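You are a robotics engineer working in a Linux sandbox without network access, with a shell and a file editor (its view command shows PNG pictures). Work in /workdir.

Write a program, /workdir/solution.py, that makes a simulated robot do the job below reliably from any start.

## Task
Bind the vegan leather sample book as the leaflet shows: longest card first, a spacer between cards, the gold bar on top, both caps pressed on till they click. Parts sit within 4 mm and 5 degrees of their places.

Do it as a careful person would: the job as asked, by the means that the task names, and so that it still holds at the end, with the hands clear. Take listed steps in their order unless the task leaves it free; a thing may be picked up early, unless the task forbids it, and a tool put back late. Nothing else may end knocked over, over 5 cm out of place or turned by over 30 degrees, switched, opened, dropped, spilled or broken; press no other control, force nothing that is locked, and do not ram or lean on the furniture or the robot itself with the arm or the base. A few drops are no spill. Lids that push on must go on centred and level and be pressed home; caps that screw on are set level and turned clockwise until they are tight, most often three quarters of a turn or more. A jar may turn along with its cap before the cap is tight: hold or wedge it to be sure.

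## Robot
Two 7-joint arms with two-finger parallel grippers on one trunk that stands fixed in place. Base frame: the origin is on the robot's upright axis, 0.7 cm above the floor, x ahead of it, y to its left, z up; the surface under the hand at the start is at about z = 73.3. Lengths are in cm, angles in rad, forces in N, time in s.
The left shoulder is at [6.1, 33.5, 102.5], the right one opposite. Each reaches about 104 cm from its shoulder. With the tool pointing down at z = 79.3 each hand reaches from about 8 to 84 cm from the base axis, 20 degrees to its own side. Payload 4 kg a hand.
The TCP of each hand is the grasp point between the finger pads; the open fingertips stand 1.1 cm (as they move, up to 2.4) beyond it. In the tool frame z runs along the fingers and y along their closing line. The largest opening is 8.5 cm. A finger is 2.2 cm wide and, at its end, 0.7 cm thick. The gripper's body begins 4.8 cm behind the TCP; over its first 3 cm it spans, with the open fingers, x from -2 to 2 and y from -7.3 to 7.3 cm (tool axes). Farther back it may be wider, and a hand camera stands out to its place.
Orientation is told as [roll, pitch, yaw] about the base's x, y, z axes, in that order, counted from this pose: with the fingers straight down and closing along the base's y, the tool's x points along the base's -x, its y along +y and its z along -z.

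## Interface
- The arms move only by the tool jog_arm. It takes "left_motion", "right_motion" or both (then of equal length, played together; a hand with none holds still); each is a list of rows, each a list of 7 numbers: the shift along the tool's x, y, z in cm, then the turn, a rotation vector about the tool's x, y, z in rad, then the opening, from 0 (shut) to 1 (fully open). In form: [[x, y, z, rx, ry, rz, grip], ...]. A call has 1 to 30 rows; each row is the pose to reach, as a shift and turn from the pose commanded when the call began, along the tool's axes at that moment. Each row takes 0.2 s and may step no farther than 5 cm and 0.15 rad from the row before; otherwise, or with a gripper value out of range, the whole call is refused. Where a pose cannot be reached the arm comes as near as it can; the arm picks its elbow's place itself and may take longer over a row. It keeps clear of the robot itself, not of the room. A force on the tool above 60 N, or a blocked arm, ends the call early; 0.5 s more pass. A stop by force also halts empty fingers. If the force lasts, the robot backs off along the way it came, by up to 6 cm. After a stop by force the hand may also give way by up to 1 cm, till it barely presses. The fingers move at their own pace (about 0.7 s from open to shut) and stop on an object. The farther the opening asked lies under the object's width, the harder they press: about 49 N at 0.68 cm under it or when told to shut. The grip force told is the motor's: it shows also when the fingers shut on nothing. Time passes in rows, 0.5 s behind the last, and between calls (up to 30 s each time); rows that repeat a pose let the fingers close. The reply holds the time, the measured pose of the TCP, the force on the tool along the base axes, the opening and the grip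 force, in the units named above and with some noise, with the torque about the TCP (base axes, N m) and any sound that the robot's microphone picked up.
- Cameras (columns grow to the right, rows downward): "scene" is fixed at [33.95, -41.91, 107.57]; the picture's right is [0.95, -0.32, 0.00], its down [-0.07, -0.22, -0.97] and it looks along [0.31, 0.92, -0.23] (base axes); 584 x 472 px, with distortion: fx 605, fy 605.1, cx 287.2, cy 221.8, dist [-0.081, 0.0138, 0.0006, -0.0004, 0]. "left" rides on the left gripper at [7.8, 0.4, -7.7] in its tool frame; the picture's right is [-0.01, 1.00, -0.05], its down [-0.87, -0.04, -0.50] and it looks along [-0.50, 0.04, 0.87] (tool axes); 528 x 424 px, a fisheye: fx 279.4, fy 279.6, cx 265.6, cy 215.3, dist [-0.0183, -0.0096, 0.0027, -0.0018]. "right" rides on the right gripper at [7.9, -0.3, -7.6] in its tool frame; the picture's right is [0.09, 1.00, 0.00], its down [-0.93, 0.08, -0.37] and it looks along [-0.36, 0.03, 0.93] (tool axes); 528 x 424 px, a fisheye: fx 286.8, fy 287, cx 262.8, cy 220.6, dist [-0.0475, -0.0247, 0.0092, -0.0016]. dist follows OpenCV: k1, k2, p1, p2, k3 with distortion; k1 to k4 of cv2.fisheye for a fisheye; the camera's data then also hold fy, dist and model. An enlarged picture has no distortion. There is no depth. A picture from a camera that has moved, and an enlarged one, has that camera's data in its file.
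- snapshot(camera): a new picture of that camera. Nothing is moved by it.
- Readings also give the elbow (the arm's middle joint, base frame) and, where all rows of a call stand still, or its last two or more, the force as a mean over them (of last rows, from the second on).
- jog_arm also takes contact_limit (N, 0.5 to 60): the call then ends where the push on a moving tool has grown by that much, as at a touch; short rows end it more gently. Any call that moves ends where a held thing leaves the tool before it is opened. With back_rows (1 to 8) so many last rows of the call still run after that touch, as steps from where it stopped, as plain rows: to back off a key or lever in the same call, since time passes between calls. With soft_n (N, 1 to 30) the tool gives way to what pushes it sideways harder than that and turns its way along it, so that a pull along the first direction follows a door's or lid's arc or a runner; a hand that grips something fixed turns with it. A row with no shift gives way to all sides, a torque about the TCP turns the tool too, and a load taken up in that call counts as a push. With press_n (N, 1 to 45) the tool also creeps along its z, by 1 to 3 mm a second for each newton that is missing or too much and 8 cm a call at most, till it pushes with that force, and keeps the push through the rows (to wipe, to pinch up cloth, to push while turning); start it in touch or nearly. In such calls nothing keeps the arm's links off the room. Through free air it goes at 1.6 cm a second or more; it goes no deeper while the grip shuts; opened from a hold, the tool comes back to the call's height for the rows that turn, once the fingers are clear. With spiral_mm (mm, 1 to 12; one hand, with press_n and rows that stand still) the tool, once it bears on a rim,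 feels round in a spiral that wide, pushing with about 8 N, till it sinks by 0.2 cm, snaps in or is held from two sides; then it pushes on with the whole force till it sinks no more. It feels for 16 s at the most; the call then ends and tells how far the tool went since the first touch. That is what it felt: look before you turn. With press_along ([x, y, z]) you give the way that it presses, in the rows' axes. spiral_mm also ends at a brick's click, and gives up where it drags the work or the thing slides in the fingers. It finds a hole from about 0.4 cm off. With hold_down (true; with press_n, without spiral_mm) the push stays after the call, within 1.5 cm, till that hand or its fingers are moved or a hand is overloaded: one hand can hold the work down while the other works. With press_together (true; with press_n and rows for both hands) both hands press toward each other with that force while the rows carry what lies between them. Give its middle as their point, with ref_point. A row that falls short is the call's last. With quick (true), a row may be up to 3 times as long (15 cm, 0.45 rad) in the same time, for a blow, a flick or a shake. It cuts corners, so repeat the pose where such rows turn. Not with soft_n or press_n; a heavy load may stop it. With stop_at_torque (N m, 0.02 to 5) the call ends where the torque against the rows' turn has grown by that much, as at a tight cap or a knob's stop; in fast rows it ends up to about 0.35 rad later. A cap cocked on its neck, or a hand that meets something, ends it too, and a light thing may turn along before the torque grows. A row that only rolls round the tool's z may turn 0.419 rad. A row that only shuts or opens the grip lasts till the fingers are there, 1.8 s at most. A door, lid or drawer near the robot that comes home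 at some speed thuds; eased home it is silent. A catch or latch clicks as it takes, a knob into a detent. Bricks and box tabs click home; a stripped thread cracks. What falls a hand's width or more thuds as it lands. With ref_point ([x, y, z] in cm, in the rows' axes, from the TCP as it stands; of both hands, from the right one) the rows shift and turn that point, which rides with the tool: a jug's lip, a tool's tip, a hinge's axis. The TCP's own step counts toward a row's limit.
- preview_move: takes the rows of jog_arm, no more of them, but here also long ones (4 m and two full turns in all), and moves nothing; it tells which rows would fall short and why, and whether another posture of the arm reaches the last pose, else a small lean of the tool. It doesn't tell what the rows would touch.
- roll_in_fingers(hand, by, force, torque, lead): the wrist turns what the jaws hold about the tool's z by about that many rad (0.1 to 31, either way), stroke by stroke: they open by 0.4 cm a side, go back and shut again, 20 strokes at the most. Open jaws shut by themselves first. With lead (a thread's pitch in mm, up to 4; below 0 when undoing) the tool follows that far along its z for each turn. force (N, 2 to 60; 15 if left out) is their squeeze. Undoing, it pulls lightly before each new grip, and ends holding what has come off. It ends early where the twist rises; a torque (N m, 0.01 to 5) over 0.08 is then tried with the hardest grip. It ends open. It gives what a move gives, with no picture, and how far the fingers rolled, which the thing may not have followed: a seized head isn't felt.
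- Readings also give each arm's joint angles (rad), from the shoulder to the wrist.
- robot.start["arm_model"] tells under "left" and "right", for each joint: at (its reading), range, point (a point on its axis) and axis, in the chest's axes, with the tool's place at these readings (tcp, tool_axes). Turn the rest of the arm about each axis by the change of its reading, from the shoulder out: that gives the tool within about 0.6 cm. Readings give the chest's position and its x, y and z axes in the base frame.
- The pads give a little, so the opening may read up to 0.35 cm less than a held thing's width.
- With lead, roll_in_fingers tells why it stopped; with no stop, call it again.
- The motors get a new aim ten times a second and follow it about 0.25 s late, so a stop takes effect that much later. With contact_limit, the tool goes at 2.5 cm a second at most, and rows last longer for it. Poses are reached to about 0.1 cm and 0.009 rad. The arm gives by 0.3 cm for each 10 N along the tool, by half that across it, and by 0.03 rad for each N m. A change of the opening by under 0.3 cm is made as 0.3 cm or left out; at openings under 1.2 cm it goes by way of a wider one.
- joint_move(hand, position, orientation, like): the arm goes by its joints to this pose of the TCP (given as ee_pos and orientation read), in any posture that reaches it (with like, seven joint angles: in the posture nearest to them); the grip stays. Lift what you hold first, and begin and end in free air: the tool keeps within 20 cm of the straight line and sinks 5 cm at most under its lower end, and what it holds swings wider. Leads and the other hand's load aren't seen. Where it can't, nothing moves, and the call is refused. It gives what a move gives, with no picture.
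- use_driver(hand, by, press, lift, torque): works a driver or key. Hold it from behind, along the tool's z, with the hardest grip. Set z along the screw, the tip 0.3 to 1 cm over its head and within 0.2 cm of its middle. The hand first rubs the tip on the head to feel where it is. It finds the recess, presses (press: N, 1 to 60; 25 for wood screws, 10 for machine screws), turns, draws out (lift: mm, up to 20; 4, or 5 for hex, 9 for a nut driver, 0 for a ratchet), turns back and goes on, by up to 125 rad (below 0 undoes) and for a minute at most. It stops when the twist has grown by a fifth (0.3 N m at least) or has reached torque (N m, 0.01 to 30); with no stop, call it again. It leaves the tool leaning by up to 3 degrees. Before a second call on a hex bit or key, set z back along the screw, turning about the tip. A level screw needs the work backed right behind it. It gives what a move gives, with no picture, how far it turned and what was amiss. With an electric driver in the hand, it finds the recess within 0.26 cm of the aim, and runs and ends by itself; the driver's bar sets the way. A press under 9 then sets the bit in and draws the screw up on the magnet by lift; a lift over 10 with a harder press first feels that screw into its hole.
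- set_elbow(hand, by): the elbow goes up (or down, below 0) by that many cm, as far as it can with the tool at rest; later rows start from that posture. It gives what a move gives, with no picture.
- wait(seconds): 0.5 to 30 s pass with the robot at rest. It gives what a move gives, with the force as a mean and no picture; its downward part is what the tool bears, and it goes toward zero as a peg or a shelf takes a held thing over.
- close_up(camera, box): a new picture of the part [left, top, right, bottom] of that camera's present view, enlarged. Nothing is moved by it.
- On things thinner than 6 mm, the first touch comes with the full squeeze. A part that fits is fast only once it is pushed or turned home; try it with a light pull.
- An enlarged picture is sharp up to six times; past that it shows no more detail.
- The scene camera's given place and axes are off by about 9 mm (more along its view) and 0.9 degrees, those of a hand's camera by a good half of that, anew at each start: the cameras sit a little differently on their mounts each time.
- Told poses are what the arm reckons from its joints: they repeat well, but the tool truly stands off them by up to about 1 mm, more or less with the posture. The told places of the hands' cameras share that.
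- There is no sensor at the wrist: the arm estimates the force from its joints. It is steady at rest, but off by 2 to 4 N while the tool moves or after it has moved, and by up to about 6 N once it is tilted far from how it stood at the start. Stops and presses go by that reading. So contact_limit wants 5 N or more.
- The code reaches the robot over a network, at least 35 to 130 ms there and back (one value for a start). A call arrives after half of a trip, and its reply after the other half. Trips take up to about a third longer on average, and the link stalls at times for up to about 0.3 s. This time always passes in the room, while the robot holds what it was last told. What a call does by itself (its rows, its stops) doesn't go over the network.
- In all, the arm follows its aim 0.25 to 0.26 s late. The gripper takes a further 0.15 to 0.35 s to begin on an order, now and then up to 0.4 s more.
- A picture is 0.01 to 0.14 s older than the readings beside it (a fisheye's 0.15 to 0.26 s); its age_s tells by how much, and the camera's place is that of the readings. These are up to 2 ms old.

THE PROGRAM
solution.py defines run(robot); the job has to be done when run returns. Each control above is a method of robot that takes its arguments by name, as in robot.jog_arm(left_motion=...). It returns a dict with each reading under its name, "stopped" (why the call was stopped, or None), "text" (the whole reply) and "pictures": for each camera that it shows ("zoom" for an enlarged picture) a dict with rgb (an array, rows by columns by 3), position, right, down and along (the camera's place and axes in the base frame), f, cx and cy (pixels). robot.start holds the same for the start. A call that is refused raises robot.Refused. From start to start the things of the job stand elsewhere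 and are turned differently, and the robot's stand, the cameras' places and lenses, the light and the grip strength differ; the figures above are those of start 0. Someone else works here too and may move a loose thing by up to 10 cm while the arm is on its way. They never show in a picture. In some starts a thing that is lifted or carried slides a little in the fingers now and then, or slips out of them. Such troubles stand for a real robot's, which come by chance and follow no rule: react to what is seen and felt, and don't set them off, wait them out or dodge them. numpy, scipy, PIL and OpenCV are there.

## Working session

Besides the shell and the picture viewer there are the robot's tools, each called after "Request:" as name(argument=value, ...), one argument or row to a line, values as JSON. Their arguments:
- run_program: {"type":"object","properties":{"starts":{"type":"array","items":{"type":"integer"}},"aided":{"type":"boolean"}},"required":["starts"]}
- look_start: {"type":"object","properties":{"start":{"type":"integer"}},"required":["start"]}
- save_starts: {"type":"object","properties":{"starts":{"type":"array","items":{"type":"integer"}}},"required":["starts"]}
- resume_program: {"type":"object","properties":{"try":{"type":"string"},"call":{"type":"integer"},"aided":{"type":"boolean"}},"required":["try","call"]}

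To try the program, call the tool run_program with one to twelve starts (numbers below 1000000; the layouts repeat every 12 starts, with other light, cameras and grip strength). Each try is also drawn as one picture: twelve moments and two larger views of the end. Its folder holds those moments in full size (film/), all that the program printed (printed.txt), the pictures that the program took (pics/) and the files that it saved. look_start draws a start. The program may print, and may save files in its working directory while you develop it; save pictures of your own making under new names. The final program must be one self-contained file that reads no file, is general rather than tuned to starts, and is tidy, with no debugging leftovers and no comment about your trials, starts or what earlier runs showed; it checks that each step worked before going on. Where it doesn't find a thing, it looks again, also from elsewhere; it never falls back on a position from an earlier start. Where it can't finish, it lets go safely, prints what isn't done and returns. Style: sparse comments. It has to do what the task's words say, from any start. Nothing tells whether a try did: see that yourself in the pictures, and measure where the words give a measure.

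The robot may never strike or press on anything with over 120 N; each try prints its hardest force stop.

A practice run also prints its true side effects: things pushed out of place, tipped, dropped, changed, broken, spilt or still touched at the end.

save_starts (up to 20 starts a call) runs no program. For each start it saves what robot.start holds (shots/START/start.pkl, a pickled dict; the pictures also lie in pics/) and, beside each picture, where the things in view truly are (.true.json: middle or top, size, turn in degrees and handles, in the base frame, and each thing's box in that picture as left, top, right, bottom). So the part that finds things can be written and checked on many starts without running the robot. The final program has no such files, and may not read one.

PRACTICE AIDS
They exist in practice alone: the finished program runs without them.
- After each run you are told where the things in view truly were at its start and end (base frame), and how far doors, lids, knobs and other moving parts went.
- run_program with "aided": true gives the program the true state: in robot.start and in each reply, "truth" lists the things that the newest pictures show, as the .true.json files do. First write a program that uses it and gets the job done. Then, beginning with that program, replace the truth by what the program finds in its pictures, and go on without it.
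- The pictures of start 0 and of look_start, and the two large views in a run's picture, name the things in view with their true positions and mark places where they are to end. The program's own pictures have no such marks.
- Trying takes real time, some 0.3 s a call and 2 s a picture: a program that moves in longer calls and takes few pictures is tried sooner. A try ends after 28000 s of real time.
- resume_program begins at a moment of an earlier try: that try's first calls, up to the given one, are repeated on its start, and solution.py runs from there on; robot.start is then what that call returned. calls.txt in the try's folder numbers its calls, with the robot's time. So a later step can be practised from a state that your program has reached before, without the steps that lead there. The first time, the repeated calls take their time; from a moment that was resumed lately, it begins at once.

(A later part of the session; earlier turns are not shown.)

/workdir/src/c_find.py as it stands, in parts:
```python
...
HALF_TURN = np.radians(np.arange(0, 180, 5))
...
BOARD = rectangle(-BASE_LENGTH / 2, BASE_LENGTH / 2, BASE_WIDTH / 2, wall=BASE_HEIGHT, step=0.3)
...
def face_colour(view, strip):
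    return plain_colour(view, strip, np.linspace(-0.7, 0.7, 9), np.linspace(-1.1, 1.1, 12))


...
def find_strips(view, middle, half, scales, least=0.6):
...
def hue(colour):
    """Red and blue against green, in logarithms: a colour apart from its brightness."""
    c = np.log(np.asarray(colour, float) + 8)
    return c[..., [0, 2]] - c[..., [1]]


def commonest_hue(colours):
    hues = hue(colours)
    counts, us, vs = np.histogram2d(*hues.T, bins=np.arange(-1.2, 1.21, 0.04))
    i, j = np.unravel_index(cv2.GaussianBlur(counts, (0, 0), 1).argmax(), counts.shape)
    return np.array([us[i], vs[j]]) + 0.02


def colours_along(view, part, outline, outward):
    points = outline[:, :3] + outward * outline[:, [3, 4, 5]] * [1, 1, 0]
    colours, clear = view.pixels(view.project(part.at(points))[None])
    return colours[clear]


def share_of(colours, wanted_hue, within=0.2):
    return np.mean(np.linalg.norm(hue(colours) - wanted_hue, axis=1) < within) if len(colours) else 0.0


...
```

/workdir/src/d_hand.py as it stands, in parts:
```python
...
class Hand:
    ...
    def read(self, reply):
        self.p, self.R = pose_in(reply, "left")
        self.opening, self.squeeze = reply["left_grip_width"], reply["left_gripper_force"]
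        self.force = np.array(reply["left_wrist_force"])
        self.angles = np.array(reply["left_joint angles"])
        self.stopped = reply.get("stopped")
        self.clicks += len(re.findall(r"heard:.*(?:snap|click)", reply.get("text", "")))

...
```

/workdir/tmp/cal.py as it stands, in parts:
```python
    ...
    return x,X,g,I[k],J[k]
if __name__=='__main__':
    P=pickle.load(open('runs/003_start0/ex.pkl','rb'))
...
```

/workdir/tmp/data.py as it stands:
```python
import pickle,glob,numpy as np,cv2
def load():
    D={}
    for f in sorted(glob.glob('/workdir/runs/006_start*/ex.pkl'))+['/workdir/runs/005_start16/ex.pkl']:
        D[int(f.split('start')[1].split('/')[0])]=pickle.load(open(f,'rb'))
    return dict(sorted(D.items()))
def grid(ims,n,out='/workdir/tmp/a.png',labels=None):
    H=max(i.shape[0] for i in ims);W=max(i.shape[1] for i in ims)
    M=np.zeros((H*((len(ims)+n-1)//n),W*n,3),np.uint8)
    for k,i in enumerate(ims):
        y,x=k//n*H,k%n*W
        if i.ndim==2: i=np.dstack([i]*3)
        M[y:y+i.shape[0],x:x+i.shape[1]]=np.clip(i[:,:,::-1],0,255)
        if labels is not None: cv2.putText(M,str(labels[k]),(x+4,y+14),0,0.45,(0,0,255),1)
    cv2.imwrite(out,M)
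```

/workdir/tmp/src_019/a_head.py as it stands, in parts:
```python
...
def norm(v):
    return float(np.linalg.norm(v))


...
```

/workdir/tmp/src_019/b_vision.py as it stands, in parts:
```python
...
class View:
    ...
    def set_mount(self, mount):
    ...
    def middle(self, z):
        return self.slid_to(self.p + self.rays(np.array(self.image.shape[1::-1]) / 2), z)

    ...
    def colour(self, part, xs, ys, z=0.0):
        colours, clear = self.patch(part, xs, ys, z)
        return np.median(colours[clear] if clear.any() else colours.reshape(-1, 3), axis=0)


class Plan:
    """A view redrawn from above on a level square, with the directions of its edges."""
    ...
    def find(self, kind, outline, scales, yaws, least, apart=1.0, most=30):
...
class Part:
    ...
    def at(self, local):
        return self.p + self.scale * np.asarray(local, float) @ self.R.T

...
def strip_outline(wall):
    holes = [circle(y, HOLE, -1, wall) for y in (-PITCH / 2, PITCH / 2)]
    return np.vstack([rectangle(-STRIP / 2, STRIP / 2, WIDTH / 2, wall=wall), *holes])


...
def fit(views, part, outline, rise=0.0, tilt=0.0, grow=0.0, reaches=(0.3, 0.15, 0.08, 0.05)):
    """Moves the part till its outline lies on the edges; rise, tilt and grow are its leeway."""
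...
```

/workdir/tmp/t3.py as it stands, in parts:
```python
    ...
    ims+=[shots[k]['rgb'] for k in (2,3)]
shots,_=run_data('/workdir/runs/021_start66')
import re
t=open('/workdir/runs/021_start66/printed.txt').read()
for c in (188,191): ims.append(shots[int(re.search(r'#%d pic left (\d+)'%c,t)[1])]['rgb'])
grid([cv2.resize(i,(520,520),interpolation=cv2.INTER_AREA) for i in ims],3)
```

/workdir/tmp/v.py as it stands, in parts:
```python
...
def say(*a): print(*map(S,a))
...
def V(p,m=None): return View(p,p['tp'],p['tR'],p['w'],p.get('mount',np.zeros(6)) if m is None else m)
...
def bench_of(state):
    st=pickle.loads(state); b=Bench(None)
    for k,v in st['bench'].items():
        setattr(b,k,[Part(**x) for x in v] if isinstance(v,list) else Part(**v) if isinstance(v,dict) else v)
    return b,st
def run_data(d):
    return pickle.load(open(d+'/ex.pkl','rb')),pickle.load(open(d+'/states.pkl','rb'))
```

View /workdir/tmp/a.png

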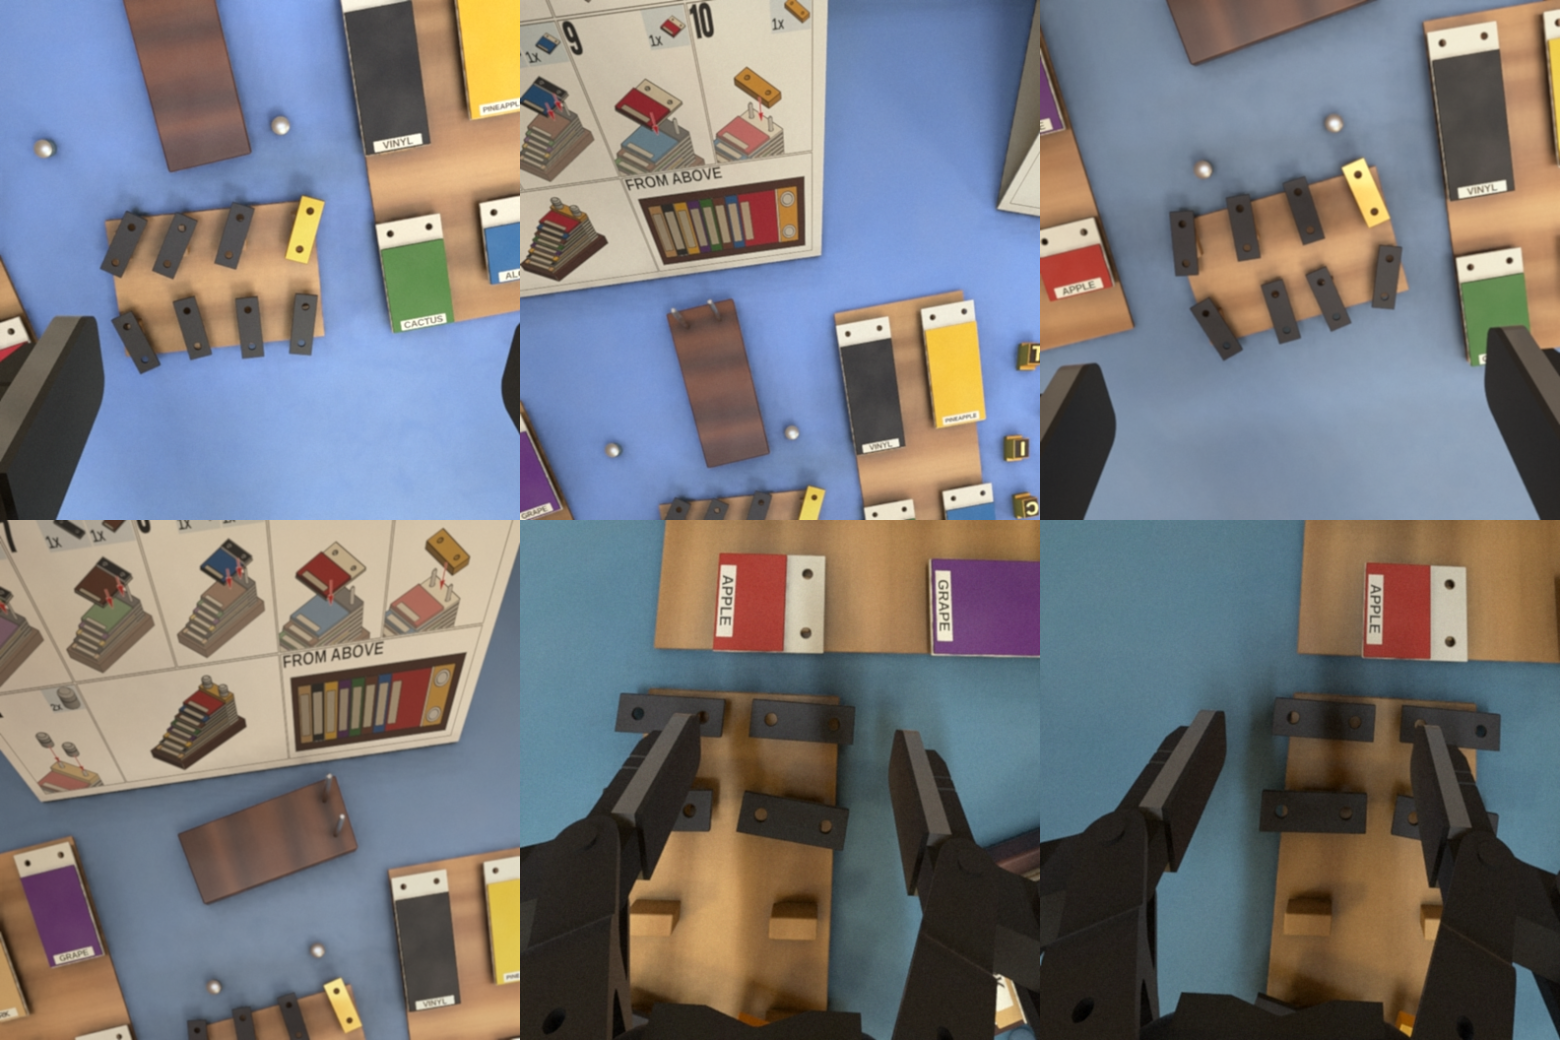

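```bash
cd /workdir/tmp && cat > t4.py <<'E'
from v import *
import re
from multiprocessing import Pool
def one(d):
    shots,states=run_data(d); t=open(d+'/printed.txt').read()
    m=re.search(r'cal \[(.*?)\] ([\d.]+)',t); mount=np.array(m[1].split(),float); scale=float(m[2])
    views=[V(s,np.zeros(6)) for s in shots[:6]]
    seen=[[s for s in find_strips(v,v.middle(75.8),20,np.linspace(0.84,1.2,6)) if s.quality>0.85] for v in views]
    colours=[face_colour(v,s) for v,ss in zip(views,seen) for s in ss]
    white=np.median(sorted(colours,key=lambda c:-c[2])[:7],axis=0)
    th=commonest_hue(np.vstack([v.image[v.clear>0][::15] for v in views[::2]]))
    for v in views: v.set_mount(mount)
    if states:
        b,_=bench_of(states[min(states)]); tz=b.table_z
    else: tz={'63':76.0+0.14-2*scale,'67':75.5+0.15-2*scale}[d[-2:]]
    z=tz+1.8*scale; out=[]
    for k,view in enumerate(views):
        for rough in Plan(view,view.middle(z),26,3).find("base",BOARD,[scale],np.radians(np.arange(0,180,2)),0.3,3,8):
            board=fit([view],rough,BOARD,reaches=(0.6,0.4,0.25,0.2))
            inside=colours_along(view,board,BOARD,-0.4); outside=colours_along(view,board,BOARD,1.1)
            out.append(dict(k=k,board=vars(board),rough=rough.quality,inside=inside,outside=outside))
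    return d,dict(mount=mount,scale=scale,white=white,th=th,tz=tz,c=out,posts=vars(b.posts) if states else None)
if __name__=='__main__':
    R=dict(Pool(8).map(one,sorted(glob.glob('/workdir/runs/021_*')+glob.glob('/workdir/runs/019_*'))))
    pickle.dump(R,open('boards.pkl','wb'))
E
nproc; time python3 t4.py; cat > t5.py <<'E'
from v import *
R=pickle.load(open('boards.pkl','rb'))
B={1:(76.3,41),2:(71.7,49.5),3:(69.3,52.2),4:(81.1,36.5),5:(75.2,43.5),6:(74.8,40.9),7:(76.4,45.9),8:(71.4,50.2),9:(66.9,51.9),10:(68.4,55.4),11:(70,46.5),0:(80.7,35.2)}
for d,r in R.items():
    s=int(d.split('start')[1]); c0=np.array(B[s%12])
    if r['posts']: c0=Part(**r['posts']).at([-6.5,0,0])[:2]
    for c in r['c']:
        b=Part(**c['board']); ins=c['inside']
        if len(ins)<0.6*len(BOARD): continue
        red,blue=(hue(ins)-hue(r['white'])).T
        wood=np.mean((red-blue>-0.08)&(red>0)&(ins.mean(1)<0.68*r['white'].mean()))
        ok=norm(b.p[:2]-c0)<1.5
        o=hue(c['outside'])-hue(r['white']); T=r['th']-hue(r['white'])
        along=o@T/(T@T); perp=abs(o@[-T[1],T[0]])/norm(T)
        sh=np.mean((along>0.3)&(along<1.6)&(perp<0.15))
        if ok or (wood>0.4 and b.quality>0.4 and sh>0.35): print(s,c['k'],'OK' if ok else '--','r%.2f q%.2f wood%.2f tab%.2f new%.2f'%(c['rough'],b.quality,wood,share_of(c['outside'],r['th']),sh),T.round(2),np.percentile(along,[15,50,85]).round(2),np.median(perp).round(2))
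E
python3 t5.py
```

```text
2
52 0 -- r0.43 q0.57 wood0.59 tab0.54 new0.54 [-0.28  0.23] [-0.44  0.94  1.07] 0.03
52 1 OK r0.89 q0.98 wood0.99 tab0.99 new0.99 [-0.28  0.23] [1.1  1.13 1.2 ] 0.01
52 1 -- r0.71 q0.59 wood0.47 tab0.50 new0.50 [-0.28  0.23] [-0.05  0.56  1.13] 0.02
52 1 -- r0.68 q0.72 wood0.76 tab0.66 new0.66 [-0.28  0.23] [-0.6   1.11  1.17] 0.01
52 1 -- r0.57 q0.58 wood0.71 tab0.83 new0.83 [-0.28  0.23] [-0.68  1.12  1.18] 0.01
52 1 -- r0.50 q0.77 wood0.40 tab0.84 new0.84 [-0.28  0.23] [-0.04  1.15  1.19] 0.01
52 1 -- r0.48 q0.55 wood0.58 tab0.60 new0.60 [-0.28  0.23] [-0.68  1.1   1.14] 0.02
52 2 -- r0.50 q0.88 wood0.77 tab0.75 new0.75 [-0.28  0.23] [-0.47  1.04  1.07] 0.01
52 3 OK r0.92 q0.97 wood0.99 tab0.99 new0.99 [-0.28  0.23] [1.07 1.1  1.13] 0.01
52 3 -- r0.76 q0.73 wood0.68 tab0.50 new0.50 [-0.28  0.23] [-1.18  0.59  1.06] 0.02
52 3 -- r0.66 q0.70 wood0.73 tab0.66 new0.67 [-0.28  0.23] [-0.37  1.09  1.13] 0.01
52 3 -- r0.60 q0.91 wood0.92 tab0.60 new0.60 [-0.28  0.23] [-0.17  1.02  1.05] 0.01
52 3 -- r0.59 q0.62 wood0.75 tab0.85 new0.85 [-0.28  0.23] [0.34 1.1  1.12] 0.01
52 5 -- r0.55 q0.75 wood0.49 tab0.42 new0.42 [-0.28  0.23] [-0.99  0.23  1.07] 0.04
53 0 -- r0.62 q0.65 wood0.65 tab0.70 new0.70 [-0.2   0.25] [0.03 0.78 1.11] 0.02
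53 0 -- r0.56 q0.68 wood0.71 tab0.71 new0.71 [-0.2   0.25] [0.03 0.83 1.12] 0.02
53 0 -- r0.48 q0.41 wood0.77 tab0.51 new0.51 [-0.2   0.25] [-0.73  0.85  1.08] 0.08
53 0 -- r0.44 q0.53 wood0.70 tab0.38 new0.38 [-0.2   0.25] [-0.53  0.04  1.09] 0.1
53 1 -- r0.47 q0.42 wood0.70 tab0.54 new0.55 [-0.2   0.25] [-0.51  1.04  1.12] 0.02
53 2 -- r0.57 q0.46 wood0.73 tab0.68 new0.68 [-0.2   0.25] [-0.58  1.09  1.14] 0.01
53 2 -- r0.51 q0.81 wood0.92 tab0.80 new0.80 [-0.2   0.25] [0.75 1.07 1.11] 0.01
53 3 OK r0.89 q0.82 wood0.98 tab1.00 new1.00 [-0.2   0.25] [1.12 1.15 1.19] 0.01
53 3 -- r0.71 q0.49 wood0.52 tab0.69 new0.69 [-0.2   0.25] [-0.32  1.11  1.16] 0.01
53 3 -- r0.64 q0.70 wood0.73 tab0.70 new0.72 [-0.2   0.25] [-0.07  1.12  1.17] 0.01
53 3 -- r0.62 q0.50 wood0.66 tab0.70 new0.70 [-0.2   0.25] [0.14 1.14 1.19] 0.02
53 5 -- r0.49 q0.67 wood0.61 tab0.44 new0.51 [-0.2   0.25] [0.24 0.3  1.2 ] 0.08
54 0 -- r0.79 q0.76 wood0.60 tab0.52 new0.52 [-0.24  0.24] [-0.56  0.95  1.08] 0.01
54 2 -- r0.63 q0.92 wood1.00 tab0.61 new0.61 [-0.24  0.24] [-0.32  1.04  1.09] 0.01
54 2 -- r0.43 q0.58 wood0.85 tab0.36 new0.43 [-0.24  0.24] [-0.89  0.16  1.08] 0.01
54 3 OK r0.92 q0.99 wood0.94 tab1.00 new1.00 [-0.24  0.24] [1.07 1.1  1.13] 0.01
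54 3 -- r0.69 q0.53 wood0.51 tab0.50 new0.50 [-0.24  0.24] [-0.8   0.57  1.11] 0.01
54 3 -- r0.59 q0.62 wood0.67 tab0.79 new0.80 [-0.24  0.24] [-0.    1.09  1.12] 0.01
54 3 -- r0.57 q0.56 wood0.69 tab0.85 new0.85 [-0.24  0.24] [0.49 1.08 1.11] 0.01
54 4 -- r0.49 q0.50 wood0.49 tab0.41 new0.41 [-0.24  0.24] [-0.58  0.    1.12] 0.01
54 5 OK r0.92 q0.99 wood0.98 tab1.00 new1.00 [-0.24  0.24] [1.1  1.13 1.15] 0.01
54 5 -- r0.58 q0.62 wood0.66 tab0.75 new0.75 [-0.24  0.24] [-0.38  1.13  1.15] 0.01
54 5 -- r0.58 q0.94 wood0.56 tab0.40 new0.40 [-0.24  0.24] [-0.15  0.07  1.15] 0.03
54 5 -- r0.58 q0.83 wood0.49 tab0.50 new0.50 [-0.24  0.24] [-0.02  0.59  1.13] 0.02
54 5 -- r0.54 q0.58 wood0.72 tab0.85 new0.85 [-0.24  0.24] [0.45 1.12 1.15] 0.01
55 0 -- r0.42 q0.52 wood0.50 tab0.65 new0.65 [-0.18  0.19] [-0.13  0.98  1.04] 0.01
55 1 -- r0.72 q0.94 wood0.54 tab0.44 new0.44 [-0.18  0.19] [0.04 0.11 1.2 ] 0.01
55 1 -- r0.60 q0.78 wood0.42 tab0.54 new0.54 [-0.18  0.19] [-0.05  1.14  1.2 ] 0.01
55 1 -- r0.52 q0.92 wood0.58 tab0.43 new0.43 [-0.18  0.19] [-0.67  0.08  1.22] 0.01
55 1 -- r0.52 q0.49 wood0.48 tab0.38 new0.38 [-0.18  0.19] [-1.07 -0.14  1.13] 0.01
55 2 -- r0.69 q0.56 wood0.46 tab0.40 new0.40 [-0.18  0.19] [-1.07  0.04  1.09] 0.01
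55 3 OK r0.91 q1.00 wood0.98 tab1.00 new1.00 [-0.18  0.19] [1.07 1.13 1.2 ] 0.01
55 3 -- r0.84 q0.80 wood0.50 tab0.44 new0.43 [-0.18  0.19] [-0.02  0.09  1.17] 0.01
55 3 -- r0.67 q0.55 wood0.50 tab0.44 new0.44 [-0.18  0.19] [-1.08  0.19  1.1 ] 0.01
55 3 -- r0.55 q0.73 wood0.42 tab0.50 new0.50 [-0.18  0.19] [-0.26  0.6   1.16] 0.01
55 4 -- r0.65 q0.54 wood0.70 tab0.67 new0.66 [-0.18  0.19] [-0.68  0.88  1.12] 0.01
55 4 -- r0.50 q0.56 wood0.42 tab0.36 new0.36 [-0.18  0.19] [-1.03 -0.71  1.05] 0.01
55 4 -- r0.41 q0.44 wood0.63 tab0.45 new0.45 [-0.18  0.19] [-1.4   0.15  1.12] 0.01
56 0 -- r0.65 q0.71 wood0.68 tab0.69 new0.69 [-0.13  0.25] [-0.64  0.86  1.09] 0.02
56 0 -- r0.45 q0.47 wood0.67 tab0.50 new0.50 [-0.13  0.25] [-1.08  0.96  1.09] 0.05
56 0 -- r0.42 q0.62 wood0.73 tab0.48 new0.48 [-0.13  0.25] [-1.08 -0.09  1.12] 0.02
56 0 -- r0.41 q0.63 wood0.86 tab0.81 new0.81 [-0.13  0.25] [-0.22  1.12  1.17] 0.01
56 1 OK r0.64 q1.00 wood1.00 tab1.00 new1.00 [-0.13  0.25] [1.03 1.09 1.15] 0.0
56 1 -- r0.55 q0.79 wood0.63 tab0.81 new0.81 [-0.13  0.25] [1.01 1.07 1.15] 0.0
56 1 -- r0.52 q0.52 wood0.46 tab0.59 new0.59 [-0.13  0.25] [-0.54  1.03  1.1 ] 0.01
56 2 OK r0.59 q1.00 wood1.00 tab1.00 new1.00 [-0.13  0.25] [1.   1.05 1.11] 0.01
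56 2 -- r0.56 q0.58 wood0.66 tab0.51 new0.51 [-0.13  0.25] [-1.16  0.72  1.12] 0.03
56 2 -- r0.47 q0.55 wood0.66 tab0.57 new0.57 [-0.13  0.25] [-0.33  0.99  1.02] 0.01
56 2 -- r0.45 q0.59 wood0.90 tab0.50 new0.50 [-0.13  0.25] [-1.03  0.55  1.04] 0.03
56 3 OK r0.92 q1.00 wood0.99 tab1.00 new1.00 [-0.13  0.25] [1.01 1.1  1.14] 0.01
56 3 -- r0.68 q0.65 wood0.73 tab0.70 new0.70 [-0.13  0.25] [0.03 1.05 1.14] 0.01
56 3 -- r0.63 q0.63 wood0.68 tab0.70 new0.70 [-0.13  0.25] [-0.29  1.01  1.13] 0.01
56 4 -- r0.41 q0.51 wood0.47 tab0.50 new0.50 [-0.13  0.25] [-1.03  0.18  0.98] 0.03
57 1 -- r0.65 q0.48 wood0.43 tab0.50 new0.50 [-0.13  0.3 ] [-1.    0.61  1.03] 0.01
57 2 OK r0.89 q1.00 wood1.00 tab1.00 new1.00 [-0.13  0.3 ] [0.92 0.98 1.01] 0.01
57 2 -- r0.57 q0.83 wood0.91 tab0.81 new0.81 [-0.13  0.3 ] [-0.21  0.98  1.01] 0.01
57 2 -- r0.50 q0.45 wood0.47 tab0.78 new0.78 [-0.13  0.3 ] [-1.13  0.9   0.96] 0.01
57 2 -- r0.50 q0.51 wood0.63 tab0.84 new0.85 [-0.13  0.3 ] [0.04 0.95 1.  ] 0.01
57 3 -- r0.90 q0.78 wood0.51 tab0.45 new0.45 [-0.13  0.3 ] [-0.02  0.13  1.  ] 0.01
57 3 OK r0.90 q1.00 wood1.00 tab1.00 new1.00 [-0.13  0.3 ] [0.92 0.98 1.01] 0.01
57 3 -- r0.57 q0.71 wood0.73 tab0.85 new0.85 [-0.13  0.3 ] [0.41 0.98 1.02] 0.01
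57 4 -- r0.80 q0.66 wood0.82 tab0.66 new0.66 [-0.13  0.3 ] [-0.7   0.85  0.92] 0.01
57 4 OK r0.64 q1.00 wood1.00 tab1.00 new1.00 [-0.13  0.3 ] [0.97 1.   1.03] 0.01
57 4 -- r0.50 q0.50 wood0.65 tab0.84 new0.84 [-0.13  0.3 ] [-0.6   0.99  1.03] 0.01
57 5 OK r0.89 q0.97 wood0.99 tab1.00 new1.00 [-0.13  0.3 ] [0.98 1.   1.02] 0.01
57 5 -- r0.69 q0.51 wood0.61 tab0.50 new0.50 [-0.13  0.3 ] [-1.2   0.25  0.94] 0.04
57 5 -- r0.57 q0.60 wood0.54 tab0.47 new0.47 [-0.13  0.3 ] [-1.16 -1.02  0.91] 0.15
57 5 -- r0.56 q0.69 wood0.75 tab0.85 new0.85 [-0.13  0.3 ] [0.4  0.99 1.02] 0.01
59 2 OK r0.68 q0.97 wood0.99 tab1.00 new1.00 [-0.21  0.28] [1.04 1.12 1.17] 0.01
59 2 -- r0.50 q0.63 wood0.70 tab0.99 new1.00 [-0.21  0.28] [0.99 1.1  1.16] 0.01
59 2 -- r0.48 q0.85 wood0.98 tab0.76 new0.76 [-0.21  0.28] [0.17 1.13 1.18] 0.02
59 2 -- r0.47 q0.45 wood0.54 tab0.50 new0.51 [-0.21  0.28] [-0.78  0.62  1.01] 0.02
59 3 OK r0.85 q0.99 wood0.96 tab1.00 new1.00 [-0.21  0.28] [1.06 1.15 1.19] 0.01
59 3 -- r0.61 q0.59 wood0.61 tab0.68 new0.69 [-0.21  0.28] [0.01 1.15 1.19] 0.02
59 3 -- r0.58 q0.67 wood0.56 tab0.33 new0.36 [-0.21  0.28] [0.18 0.24 1.18] 0.03
59 4 -- r0.80 q0.78 wood0.82 tab0.66 new0.66 [-0.21  0.28] [-0.26  0.92  1.02] 0.02
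59 4 -- r0.50 q0.48 wood0.65 tab0.35 new0.35 [-0.21  0.28] [-1.05 -0.79  1.02] 0.02
59 5 -- r0.67 q0.42 wood0.49 tab0.50 new0.50 [-0.21  0.28] [-0.77  0.29  1.1 ] 0.02
60 0 -- r0.66 q0.49 wood0.71 tab0.68 new0.68 [-0.22  0.31] [-0.06  0.96  1.04] 0.01
60 2 -- r0.56 q0.84 wood1.00 tab0.56 new0.56 [-0.22  0.31] [-0.47  0.97  1.01] 0.01
60 3 OK r0.92 q0.80 wood0.99 tab0.99 new1.00 [-0.22  0.31] [1.19 1.22 1.28] 0.03
60 3 -- r0.71 q0.51 wood0.79 tab0.50 new0.50 [-0.22  0.31] [-0.84  0.54  1.15] 0.02
60 3 -- r0.59 q0.44 wood0.74 tab0.85 new0.85 [-0.22  0.31] [0.47 1.21 1.24] 0.03
60 3 -- r0.59 q0.51 wood0.72 tab0.65 new0.65 [-0.22  0.31] [-0.1   1.22  1.27] 0.03
60 5 OK r0.93 q1.00 wood0.99 tab1.00 new1.00 [-0.22  0.31] [1.22 1.25 1.33] 0.04
60 5 -- r0.66 q0.66 wood0.73 tab0.66 new0.66 [-0.22  0.31] [-0.2   1.24  1.32] 0.04
60 5 -- r0.58 q0.59 wood0.71 tab0.85 new0.85 [-0.22  0.31] [0.46 1.23 1.27] 0.04
61 0 -- r0.74 q0.72 wood0.66 tab0.67 new0.67 [-0.2   0.25] [-0.02  0.88  0.96] 0.01
61 1 -- r0.56 q0.49 wood0.46 tab0.41 new0.41 [-0.2   0.25] [-0.68 -0.52  0.99] 0.02
61 2 -- r0.59 q0.98 wood1.00 tab0.64 new0.64 [-0.2   0.25] [-0.22  0.91  0.95] 0.01
61 2 -- r0.49 q0.44 wood0.56 tab0.53 new0.53 [-0.2   0.25] [-0.98  0.87  0.97] 0.02
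61 2 -- r0.46 q0.50 wood0.66 tab0.41 new0.41 [-0.2   0.25] [-0.97 -0.09  1.02] 0.02
61 2 -- r0.46 q0.73 wood0.66 tab0.56 new0.56 [-0.2   0.25] [-0.2   0.9   0.96] 0.01
61 2 -- r0.43 q0.51 wood0.42 tab0.51 new0.52 [-0.2   0.25] [-0.8   0.82  0.92] 0.02
61 3 OK r0.92 q0.98 wood0.99 tab1.00 new1.00 [-0.2   0.25] [1.01 1.04 1.07] 0.02
61 3 -- r0.66 q0.63 wood0.66 tab0.69 new0.70 [-0.2   0.25] [-0.25  1.03  1.06] 0.02
61 3 -- r0.55 q0.79 wood0.47 tab0.50 new0.50 [-0.2   0.25] [-0.95  0.84  0.95] 0.02
61 3 -- r0.52 q0.61 wood0.71 tab0.85 new0.85 [-0.2   0.25] [0.4  1.02 1.05] 0.02
61 4 -- r0.47 q0.51 wood0.45 tab0.72 new0.72 [-0.2   0.25] [-0.87  0.95  1.  ] 0.01
61 4 -- r0.46 q0.67 wood0.46 tab0.64 new0.64 [-0.2   0.25] [-0.3   0.9   0.93] 0.01
61 5 OK r0.72 q0.99 wood0.98 tab1.00 new1.00 [-0.2   0.25] [1.03 1.07 1.1 ] 0.02
61 5 -- r0.55 q0.68 wood0.71 tab0.49 new0.53 [-0.2   0.25] [-0.28  0.36  1.04] 0.01
62 0 -- r0.67 q0.71 wood0.68 tab0.68 new0.68 [-0.15  0.26] [-0.32  0.89  0.99] 0.02
62 0 -- r0.47 q0.46 wood0.61 tab0.50 new0.50 [-0.15  0.26] [-1.16  0.94  1.01] 0.05
62 1 OK r0.73 q0.99 wood0.99 tab1.00 new1.00 [-0.15  0.26] [1.07 1.11 1.16] 0.02
62 1 -- r0.49 q0.72 wood0.83 tab0.67 new0.67 [-0.15  0.26] [-0.1   1.11  1.16] 0.03
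62 1 -- r0.49 q0.58 wood0.67 tab0.69 new0.70 [-0.15  0.26] [-0.63  1.08  1.12] 0.03
62 2 OK r0.58 q1.00 wood1.00 tab1.00 new1.00 [-0.15  0.26] [1.02 1.08 1.12] 0.02
62 2 -- r0.47 q0.65 wood0.66 tab0.83 new0.83 [-0.15  0.26] [0.22 1.05 1.11] 0.03
62 3 OK r0.91 q0.98 wood0.99 tab1.00 new1.00 [-0.15  0.26] [1.03 1.11 1.14] 0.02
62 3 -- r0.85 q0.82 wood0.54 tab0.45 new0.62 [-0.15  0.26] [0.2  0.31 1.13] 0.03
62 3 -- r0.63 q0.63 wood0.72 tab0.77 new0.77 [-0.15  0.26] [0.05 1.11 1.14] 0.03
62 3 -- r0.59 q0.59 wood0.70 tab0.79 new0.79 [-0.15  0.26] [-0.28  1.05  1.12] 0.03
62 5 -- r0.69 q0.92 wood0.96 tab0.00 new0.41 [-0.15  0.26] [-0.01  0.08  0.34] 0.06
62 5 -- r0.59 q0.94 wood0.72 tab0.21 new0.58 [-0.15  0.26] [-0.01  0.32  1.07] 0.06
62 5 -- r0.50 q0.92 wood1.00 tab0.00 new0.38 [-0.15  0.26] [-0.79  0.02  0.33] 0.07
63 1 OK r0.90 q1.00 wood0.00 tab0.99 new1.00 [-0.25  0.94] [1.04 1.06 1.06] 0.01
63 2 OK r0.67 q1.00 wood0.00 tab1.00 new1.00 [-0.25  0.94] [1.01 1.04 1.05] 0.01
63 3 OK r0.92 q1.00 wood0.00 tab1.00 new1.00 [-0.25  0.94] [1.01 1.05 1.06] 0.01
64 0 -- r0.41 q0.58 wood0.51 tab0.42 new0.43 [-0.18  0.29] [-0.71  0.26  0.97] 0.02
64 1 -- r0.89 q0.95 wood0.99 tab0.99 new0.99 [-0.18  0.29] [1.   1.02 1.05] 0.01
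64 1 -- r0.63 q0.65 wood0.75 tab0.65 new0.65 [-0.18  0.29] [-0.45  1.01  1.04] 0.01
64 1 -- r0.63 q0.49 wood0.43 tab0.50 new0.50 [-0.18  0.29] [-2.17  0.51  1.02] 0.01
64 1 -- r0.58 q0.59 wood0.73 tab0.85 new0.85 [-0.18  0.29] [-0.21  1.02  1.04] 0.01
64 2 -- r0.51 q0.91 wood0.90 tab0.66 new0.66 [-0.18  0.29] [-0.99  0.94  0.98] 0.01
64 3 -- r0.93 q0.99 wood1.00 tab0.99 new0.99 [-0.18  0.29] [0.98 1.01 1.03] 0.01
64 3 -- r0.79 q0.88 wood0.56 tab0.50 new0.50 [-0.18  0.29] [-0.98  0.48  0.99] 0.01
64 3 -- r0.77 q0.79 wood0.77 tab0.50 new0.50 [-0.18  0.29] [-0.97  0.93  0.97] 0.01
64 3 -- r0.67 q0.77 wood0.53 tab0.48 new0.48 [-0.18  0.29] [-0.32  0.9   0.96] 0.01
64 3 -- r0.65 q0.68 wood0.74 tab0.66 new0.67 [-0.18  0.29] [-0.11  1.    1.03] 0.01
64 3 -- r0.60 q0.90 wood0.96 tab0.61 new0.61 [-0.18  0.29] [-0.06  0.94  0.97] 0.01
64 5 -- r0.62 q0.44 wood0.50 tab0.50 new0.50 [-0.18  0.29] [-0.97  0.59  0.98] 0.01
64 5 -- r0.54 q0.59 wood0.62 tab0.42 new0.42 [-0.18  0.29] [-0.79  0.82  0.98] 0.02
65 0 -- r0.58 q0.63 wood0.67 tab0.72 new0.72 [-0.18  0.17] [-0.13  0.98  1.17] 0.01
65 0 -- r0.57 q0.68 wood0.70 tab0.71 new0.71 [-0.18  0.17] [-0.14  1.01  1.18] 0.01
65 0 -- r0.49 q0.54 wood0.74 tab0.40 new0.40 [-0.18  0.17] [-0.93 -0.04  1.11] 0.02
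65 0 -- r0.49 q0.45 wood0.87 tab0.50 new0.50 [-0.18  0.17] [-1.01  0.71  1.14] 0.02
65 0 -- r0.45 q0.44 wood0.68 tab0.51 new0.50 [-0.18  0.17] [-1.1   0.61  1.21] 0.01
65 0 -- r0.43 q0.47 wood0.48 tab0.68 new0.68 [-0.18  0.17] [-0.82  0.92  1.05] 0.01
65 1 -- r0.60 q0.51 wood0.65 tab0.48 new0.42 [-0.18  0.17] [-1.04  0.15  1.09] 0.01
65 1 -- r0.44 q0.42 wood0.70 tab0.55 new0.55 [-0.18  0.17] [-0.82  1.03  1.12] 0.01
65 1 -- r0.43 q0.56 wood0.61 tab0.50 new0.50 [-0.18  0.17] [-0.34  0.51  1.13] 0.01
65 3 OK r0.88 q0.87 wood0.99 tab1.00 new1.00 [-0.18  0.17] [1.07 1.12 1.17] 0.01
65 3 -- r0.66 q0.61 wood0.74 tab0.73 new0.70 [-0.18  0.17] [-0.42  1.09  1.14] 0.01
65 3 -- r0.62 q0.61 wood0.66 tab0.70 new0.70 [-0.18  0.17] [-0.25  1.11  1.17] 0.01
65 3 -- r0.60 q0.83 wood0.78 tab0.76 new0.76 [-0.18  0.17] [-0.15  1.12  1.17] 0.01
65 3 -- r0.58 q0.44 wood0.72 tab0.57 new0.57 [-0.18  0.17] [-0.84  1.05  1.11] 0.01
65 4 -- r0.58 q0.47 wood0.54 tab0.55 new0.50 [-0.18  0.17] [-0.87  0.59  1.1 ] 0.01
66 1 -- r0.75 q0.84 wood0.43 tab0.40 new0.40 [-0.31  0.41] [0.2  0.26 1.03] 0.13
66 1 OK r0.69 q0.98 wood0.77 tab0.98 new1.00 [-0.31  0.41] [1.02 1.04 1.07] 0.02
66 1 -- r0.58 q0.94 wood0.61 tab0.37 new0.37 [-0.31  0.41] [0.08 0.23 1.02] 0.13
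66 2 -- r0.63 q0.91 wood1.00 tab0.60 new0.60 [-0.31  0.41] [-0.    0.98  1.05] 0.02
66 3 OK r0.88 q0.92 wood0.51 tab1.00 new1.00 [-0.31  0.41] [0.98 1.02 1.05] 0.01
66 3 -- r0.87 q0.84 wood0.84 tab0.09 new0.45 [-0.31  0.41] [0.21 0.25 0.37] 0.14
66 4 -- r0.78 q0.73 wood0.72 tab0.53 new0.62 [-0.31  0.41] [0.   0.96 1.07] 0.03
67 3 OK r0.87 q0.99 wood0.06 tab1.00 new1.00 [-0.18  0.62] [0.98 0.99 1.  ] 0.02
67 4 -- r0.64 q0.56 wood0.46 tab0.67 new0.92 [-0.18  0.62] [0.43 0.96 1.01] 0.02
67 5 -- r0.53 q0.56 wood0.41 tab0.38 new0.52 [-0.18  0.62] [0.2  0.41 0.95] 0.11
68 0 -- r0.42 q0.57 wood0.53 tab0.50 new0.50 [-0.15  0.34] [-0.75  0.26  0.98] 0.03
68 2 OK r0.83 q1.00 wood0.99 tab1.00 new1.00 [-0.15  0.34] [0.95 1.01 1.05] 0.01
68 2 -- r0.66 q0.67 wood0.76 tab0.56 new0.66 [-0.15  0.34] [-0.12  0.93  0.98] 0.01
68 2 -- r0.56 q0.59 wood0.75 tab0.70 new0.70 [-0.15  0.34] [-0.01  1.    1.07] 0.02
68 3 OK r0.91 q1.00 wood0.99 tab1.00 new1.00 [-0.15  0.34] [0.96 1.03 1.06] 0.01
68 3 -- r0.65 q0.67 wood0.68 tab0.70 new0.77 [-0.15  0.34] [-0.11  0.97  1.06] 0.01
68 3 -- r0.64 q0.65 wood0.73 tab0.70 new0.70 [-0.15  0.34] [0.04 1.02 1.07] 0.02
68 4 -- r0.66 q0.70 wood0.68 tab0.69 new0.69 [-0.15  0.34] [-0.14  0.91  1.04] 0.02
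68 4 -- r0.48 q0.59 wood0.68 tab0.49 new0.54 [-0.15  0.34] [-0.64  0.43  1.04] 0.02
68 4 -- r0.46 q0.48 wood0.70 tab0.50 new0.50 [-0.15  0.34] [-0.68  0.95  1.04] 0.02
68 4 -- r0.45 q0.61 wood0.60 tab0.49 new0.50 [-0.15  0.34] [-0.68  0.07  1.05] 0.02
68 5 -- r0.51 q0.77 wood0.59 tab0.79 new0.79 [-0.15  0.34] [0.98 1.03 1.08] 0.02
68 5 -- r0.50 q0.46 wood0.46 tab0.59 new0.59 [-0.15  0.34] [-0.36  1.    1.05] 0.03
69 0 -- r0.50 q0.50 wood0.47 tab0.61 new0.61 [-0.28  0.24] [-0.07  0.93  1.  ] 0.01
69 1 -- r0.67 q0.49 wood0.42 tab0.50 new0.50 [-0.28  0.24] [-0.68  0.53  1.04] 0.01
69 2 OK r0.89 q0.89 wood0.99 tab1.00 new1.00 [-0.28  0.24] [0.92 0.99 1.03] 0.01
69 2 -- r0.55 q0.61 wood0.49 tab0.51 new0.51 [-0.28  0.24] [-1.09  0.85  1.07] 0.03
69 2 -- r0.55 q0.49 wood0.73 tab0.85 new0.85 [-0.28  0.24] [0.5  0.98 1.03] 0.01
69 2 -- r0.50 q0.65 wood0.94 tab0.79 new0.79 [-0.28  0.24] [-0.19  0.97  1.03] 0.01
69 3 -- r0.90 q0.78 wood0.53 tab0.44 new0.44 [-0.28  0.24] [-0.09  0.02  1.02] 0.01
69 3 OK r0.88 q0.94 wood0.99 tab1.00 new1.00 [-0.28  0.24] [0.92 0.99 1.03] 0.01
69 4 -- r0.80 q0.77 wood0.81 tab0.66 new0.66 [-0.28  0.24] [-0.37  0.89  0.98] 0.01
69 4 -- r0.56 q0.49 wood0.50 tab0.41 new0.41 [-0.28  0.24] [-1.44 -0.62  0.99] 0.02
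69 4 -- r0.50 q0.50 wood0.59 tab0.40 new0.40 [-0.28  0.24] [-0.77 -0.61  0.99] 0.04
69 5 OK r0.89 q0.97 wood0.97 tab0.99 new1.00 [-0.28  0.24] [0.97 0.99 1.02] 0.01
69 5 -- r0.55 q0.54 wood0.65 tab0.50 new0.50 [-0.28  0.24] [-0.74  0.41  0.95] 0.02
69 5 -- r0.52 q0.61 wood0.73 tab0.84 new0.85 [-0.28  0.24] [0.19 0.99 1.01] 0.01
70 0 OK r0.68 q1.00 wood0.44 tab1.00 new1.00 [-0.28  0.44] [0.96 0.98 1.  ] 0.01
70 0 -- r0.60 q0.49 wood0.50 tab0.70 new0.70 [-0.28  0.44] [0.03 0.92 0.97] 0.01
70 0 -- r0.54 q0.58 wood0.44 tab1.00 new1.00 [-0.28  0.44] [0.96 0.97 1.  ] 0.01
70 0 -- r0.49 q0.74 wood0.50 tab0.75 new0.75 [-0.28  0.44] [0.26 0.97 0.99] 0.01
70 1 OK r0.89 q0.98 wood0.66 tab1.00 new1.00 [-0.28  0.44] [0.96 0.98 1.01] 0.01
70 1 -- r0.62 q0.63 wood0.57 tab0.85 new0.85 [-0.28  0.44] [0.64 0.97 1.  ] 0.01
70 1 -- r0.60 q0.65 wood0.44 tab0.70 new0.70 [-0.28  0.44] [0.18 0.98 1.01] 0.02
70 2 OK r0.76 q0.96 wood0.70 tab1.00 new1.00 [-0.28  0.44] [0.93 0.98 1.01] 0.01
70 2 -- r0.59 q0.77 wood0.92 tab0.78 new0.78 [-0.28  0.44] [0.23 0.99 1.01] 0.01
70 2 -- r0.58 q0.54 wood0.61 tab0.85 new0.85 [-0.28  0.44] [0.54 0.98 1.01] 0.01
70 3 OK r0.89 q1.00 wood0.72 tab1.00 new1.00 [-0.28  0.44] [0.94 0.99 1.02] 0.01
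70 3 -- r0.89 q0.78 wood0.53 tab0.43 new0.44 [-0.28  0.44] [0.16 0.23 1.01] 0.07
70 3 -- r0.64 q0.59 wood0.66 tab0.85 new0.85 [-0.28  0.44] [0.48 0.98 1.01] 0.01
70 3 -- r0.60 q0.63 wood0.65 tab0.85 new0.85 [-0.28  0.44] [0.64 0.98 1.01] 0.01
71 0 -- r0.80 q0.77 wood0.81 tab0.66 new0.66 [-0.18  0.24] [-0.35  0.93  1.03] 0.01
71 0 -- r0.57 q0.49 wood0.72 tab0.35 new0.35 [-0.18  0.24] [-1.09 -0.13  0.95] 0.02
71 0 -- r0.49 q0.42 wood0.63 tab0.35 new0.35 [-0.18  0.24] [-1.17 -0.94  1.  ] 0.01
71 1 -- r0.62 q1.00 wood1.00 tab1.00 new1.00 [-0.18  0.24] [1.02 1.06 1.09] 0.02
71 2 -- r0.68 q1.00 wood1.00 tab1.00 new1.00 [-0.18  0.24] [0.91 0.98 1.03] 0.02
71 2 -- r0.65 q0.62 wood0.41 tab0.44 new0.44 [-0.18  0.24] [-1.   -0.86  1.02] 0.02
71 2 -- r0.56 q0.69 wood0.53 tab0.43 new0.43 [-0.18  0.24] [-1.   -0.51  1.03] 0.02
71 2 -- r0.52 q0.47 wood0.68 tab0.67 new0.67 [-0.18  0.24] [-0.28  0.92  0.99] 0.02
71 3 -- r0.87 q0.99 wood0.99 tab1.00 new1.00 [-0.18  0.24] [0.92 1.   1.06] 0.02
71 3 -- r0.69 q0.95 wood0.50 tab0.42 new0.42 [-0.18  0.24] [-0.12 -0.03  1.07] 0.01
71 3 -- r0.61 q0.59 wood0.71 tab0.78 new0.78 [-0.18  0.24] [-0.13  1.01  1.06] 0.02
71 4 -- r0.54 q0.47 wood0.87 tab0.43 new0.43 [-0.18  0.24] [-0.91 -0.68  1.06] 0.02
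71 4 -- r0.46 q0.54 wood0.52 tab0.45 new0.45 [-0.18  0.24] [-0.84 -0.4   1.07] 0.02
71 5 -- r0.67 q0.53 wood0.49 tab0.51 new0.51 [-0.18  0.24] [-0.89  0.86  1.08] 0.02
72 0 -- r0.67 q0.50 wood0.68 tab0.68 new0.68 [-0.17  0.21] [-0.19  0.95  1.04] 0.01
72 1 -- r0.44 q0.61 wood0.48 tab0.40 new0.40 [-0.17  0.21] [-1.02 -0.51  1.05] 0.03
72 2 -- r0.46 q0.40 wood0.63 tab0.47 new0.47 [-0.17  0.21] [-1.22 -0.24  1.07] 0.02
72 3 OK r0.92 q0.87 wood0.99 tab0.99 new0.99 [-0.17  0.21] [1.11 1.15 1.19] 0.01
72 3 -- r0.69 q0.72 wood0.51 tab0.50 new0.50 [-0.17  0.21] [-1.23  0.45  1.14] 0.02
72 3 -- r0.64 q0.73 wood0.75 tab0.65 new0.65 [-0.17  0.21] [-0.28  1.14  1.18] 0.01
72 3 -- r0.61 q0.47 wood0.56 tab0.51 new0.51 [-0.17  0.21] [-1.21  0.93  1.11] 0.02
72 3 -- r0.59 q0.59 wood0.72 tab0.85 new0.85 [-0.17  0.21] [0.34 1.13 1.17] 0.02
72 3 -- r0.52 q0.48 wood0.59 tab0.40 new0.40 [-0.17  0.21] [-1.37 -1.07  1.04] 0.02
72 4 -- r0.45 q0.41 wood0.44 tab0.37 new0.37 [-0.17  0.21] [-1.03  0.28  1.11] 0.04
72 4 -- r0.43 q0.56 wood0.40 tab0.44 new0.44 [-0.17  0.21] [-0.96 -0.24  1.11] 0.03
72 4 -- r0.43 q0.43 wood0.41 tab0.43 new0.43 [-0.17  0.21] [-1.16 -0.17  1.06] 0.02
72 4 -- r0.43 q0.63 wood0.41 tab0.43 new0.43 [-0.17  0.21] [-0.96 -0.78  1.13] 0.05
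72 5 OK r0.91 q0.99 wood0.99 tab1.00 new1.00 [-0.17  0.21] [1.14 1.19 1.22] 0.01
72 5 -- r0.67 q0.82 wood0.87 tab0.66 new0.66 [-0.17  0.21] [-0.41  1.18  1.22] 0.02
72 5 -- r0.58 q0.53 wood0.42 tab0.50 new0.50 [-0.17  0.21] [-0.98  0.4   1.14] 0.02
72 5 -- r0.56 q0.67 wood0.72 tab0.85 new0.85 [-0.17  0.21] [0.35 1.16 1.21] 0.02
real	0m40.755s
user	1m15.191s
sys	0m3.559s
```

```bash
cd /workdir/tmp && cat > t6.py <<'E'
from v import *
import re
d='/workdir/runs/021_start66'
shots,states=run_data(d); t=open(d+'/printed.txt').read()
b,_=bench_of(states[min(states)])
print(b.white)
for c,P in ((188,[59.72,50.19,75.66]),(191,[53.04,50.8,75.8]),(312,[52.44,46.26,75.71])):
    v=V(shots[int(re.search(r'#%d pic left (\d+)'%c,t)[1])]); P=np.array(P)
    o=strip_outline(0.3)
    for s in Plan(v,P,6,8).find('strip',o,[b.scale],HALF_TURN,0.3)[:3]:
        f=fit([v],s,o,grow=0.1,tilt=0.02)
        say(c,s,f,face_colour(v,f),v.colour(f,[-1.5,1.4],np.linspace(-1,1,5)))
E
python3 t6.py
```

```text
[205.946 194.823 140.371]
188 <strip [59.22 45.56 75.66] yaw 80.0 tilt 0.0 0.0 s0.963 q0.76> <strip [59.19 45.47 75.66] yaw 77.9 tilt -0.1 -0.0 s0.961 q0.96> [44.583 40.911 35.402] [98.886 68.756 37.198]
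188 <strip [59.72 50.19 75.66] yaw 85.0 tilt 0.0 0.0 s0.963 q0.72> <strip [59.74 50.21 75.66] yaw 83.6 tilt 0.0 0.0 s0.968 q0.98> None [96.278 77.227 65.584]
188 <strip [58.1  50.44 75.66] yaw 85.0 tilt 0.0 0.0 s0.963 q0.45> <strip [58.32 50.37 75.66] yaw 83.7 tilt -0.0 -0.0 s0.971 q0.45> [63.361 61.77  60.699] [90.853 75.404 68.89 ]
191 <strip [52.54 46.3  75.8 ] yaw 85.0 tilt 0.0 0.0 s0.963 q0.74> <strip [52.46 46.34 75.8 ] yaw 86.9 tilt 0.0 -0.0 s0.956 q0.93> [36.805 32.973 28.032] [84.172 58.743 34.935]
191 <strip [53.04 50.8  75.8 ] yaw 85.0 tilt 0.0 0.0 s0.963 q0.65> <strip [52.97 50.82 75.8 ] yaw 84.7 tilt 0.1 -0.1 s0.959 q0.90> None [70.934 56.746 46.688]
191 <strip [51.79 50.92 75.8 ] yaw 85.0 tilt 0.0 0.0 s0.963 q0.45> <strip [51.7  50.93 75.8 ] yaw 84.8 tilt -0.0 -0.0 s0.962 q0.52> [52.903 51.618 50.689] [63.238 73.746 63.737]
312 <strip [52.94 50.76 75.71] yaw 85.0 tilt 0.0 0.0 s0.963 q0.80> <strip [52.97 50.77 75.71] yaw 84.8 tilt 0.1 0.1 s0.966 q0.98> [58.917 58.414 58.615] [86.642 86.448 82.769]
312 <strip [52.56 46.38 75.71] yaw 85.0 tilt 0.0 0.0 s0.963 q0.59> <strip [52.45 46.28 75.71] yaw 86.8 tilt 0.1 -0.0 s0.965 q0.95> None [94.111 71.168 51.533]
312 <strip [56.19 50.51 75.71] yaw 85.0 tilt 0.0 0.0 s0.963 q0.52> <strip [56.25 50.51 75.71] yaw 86.2 tilt 0.1 0.1 s0.968 q0.67> None [110.093 107.473  96.719]
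```

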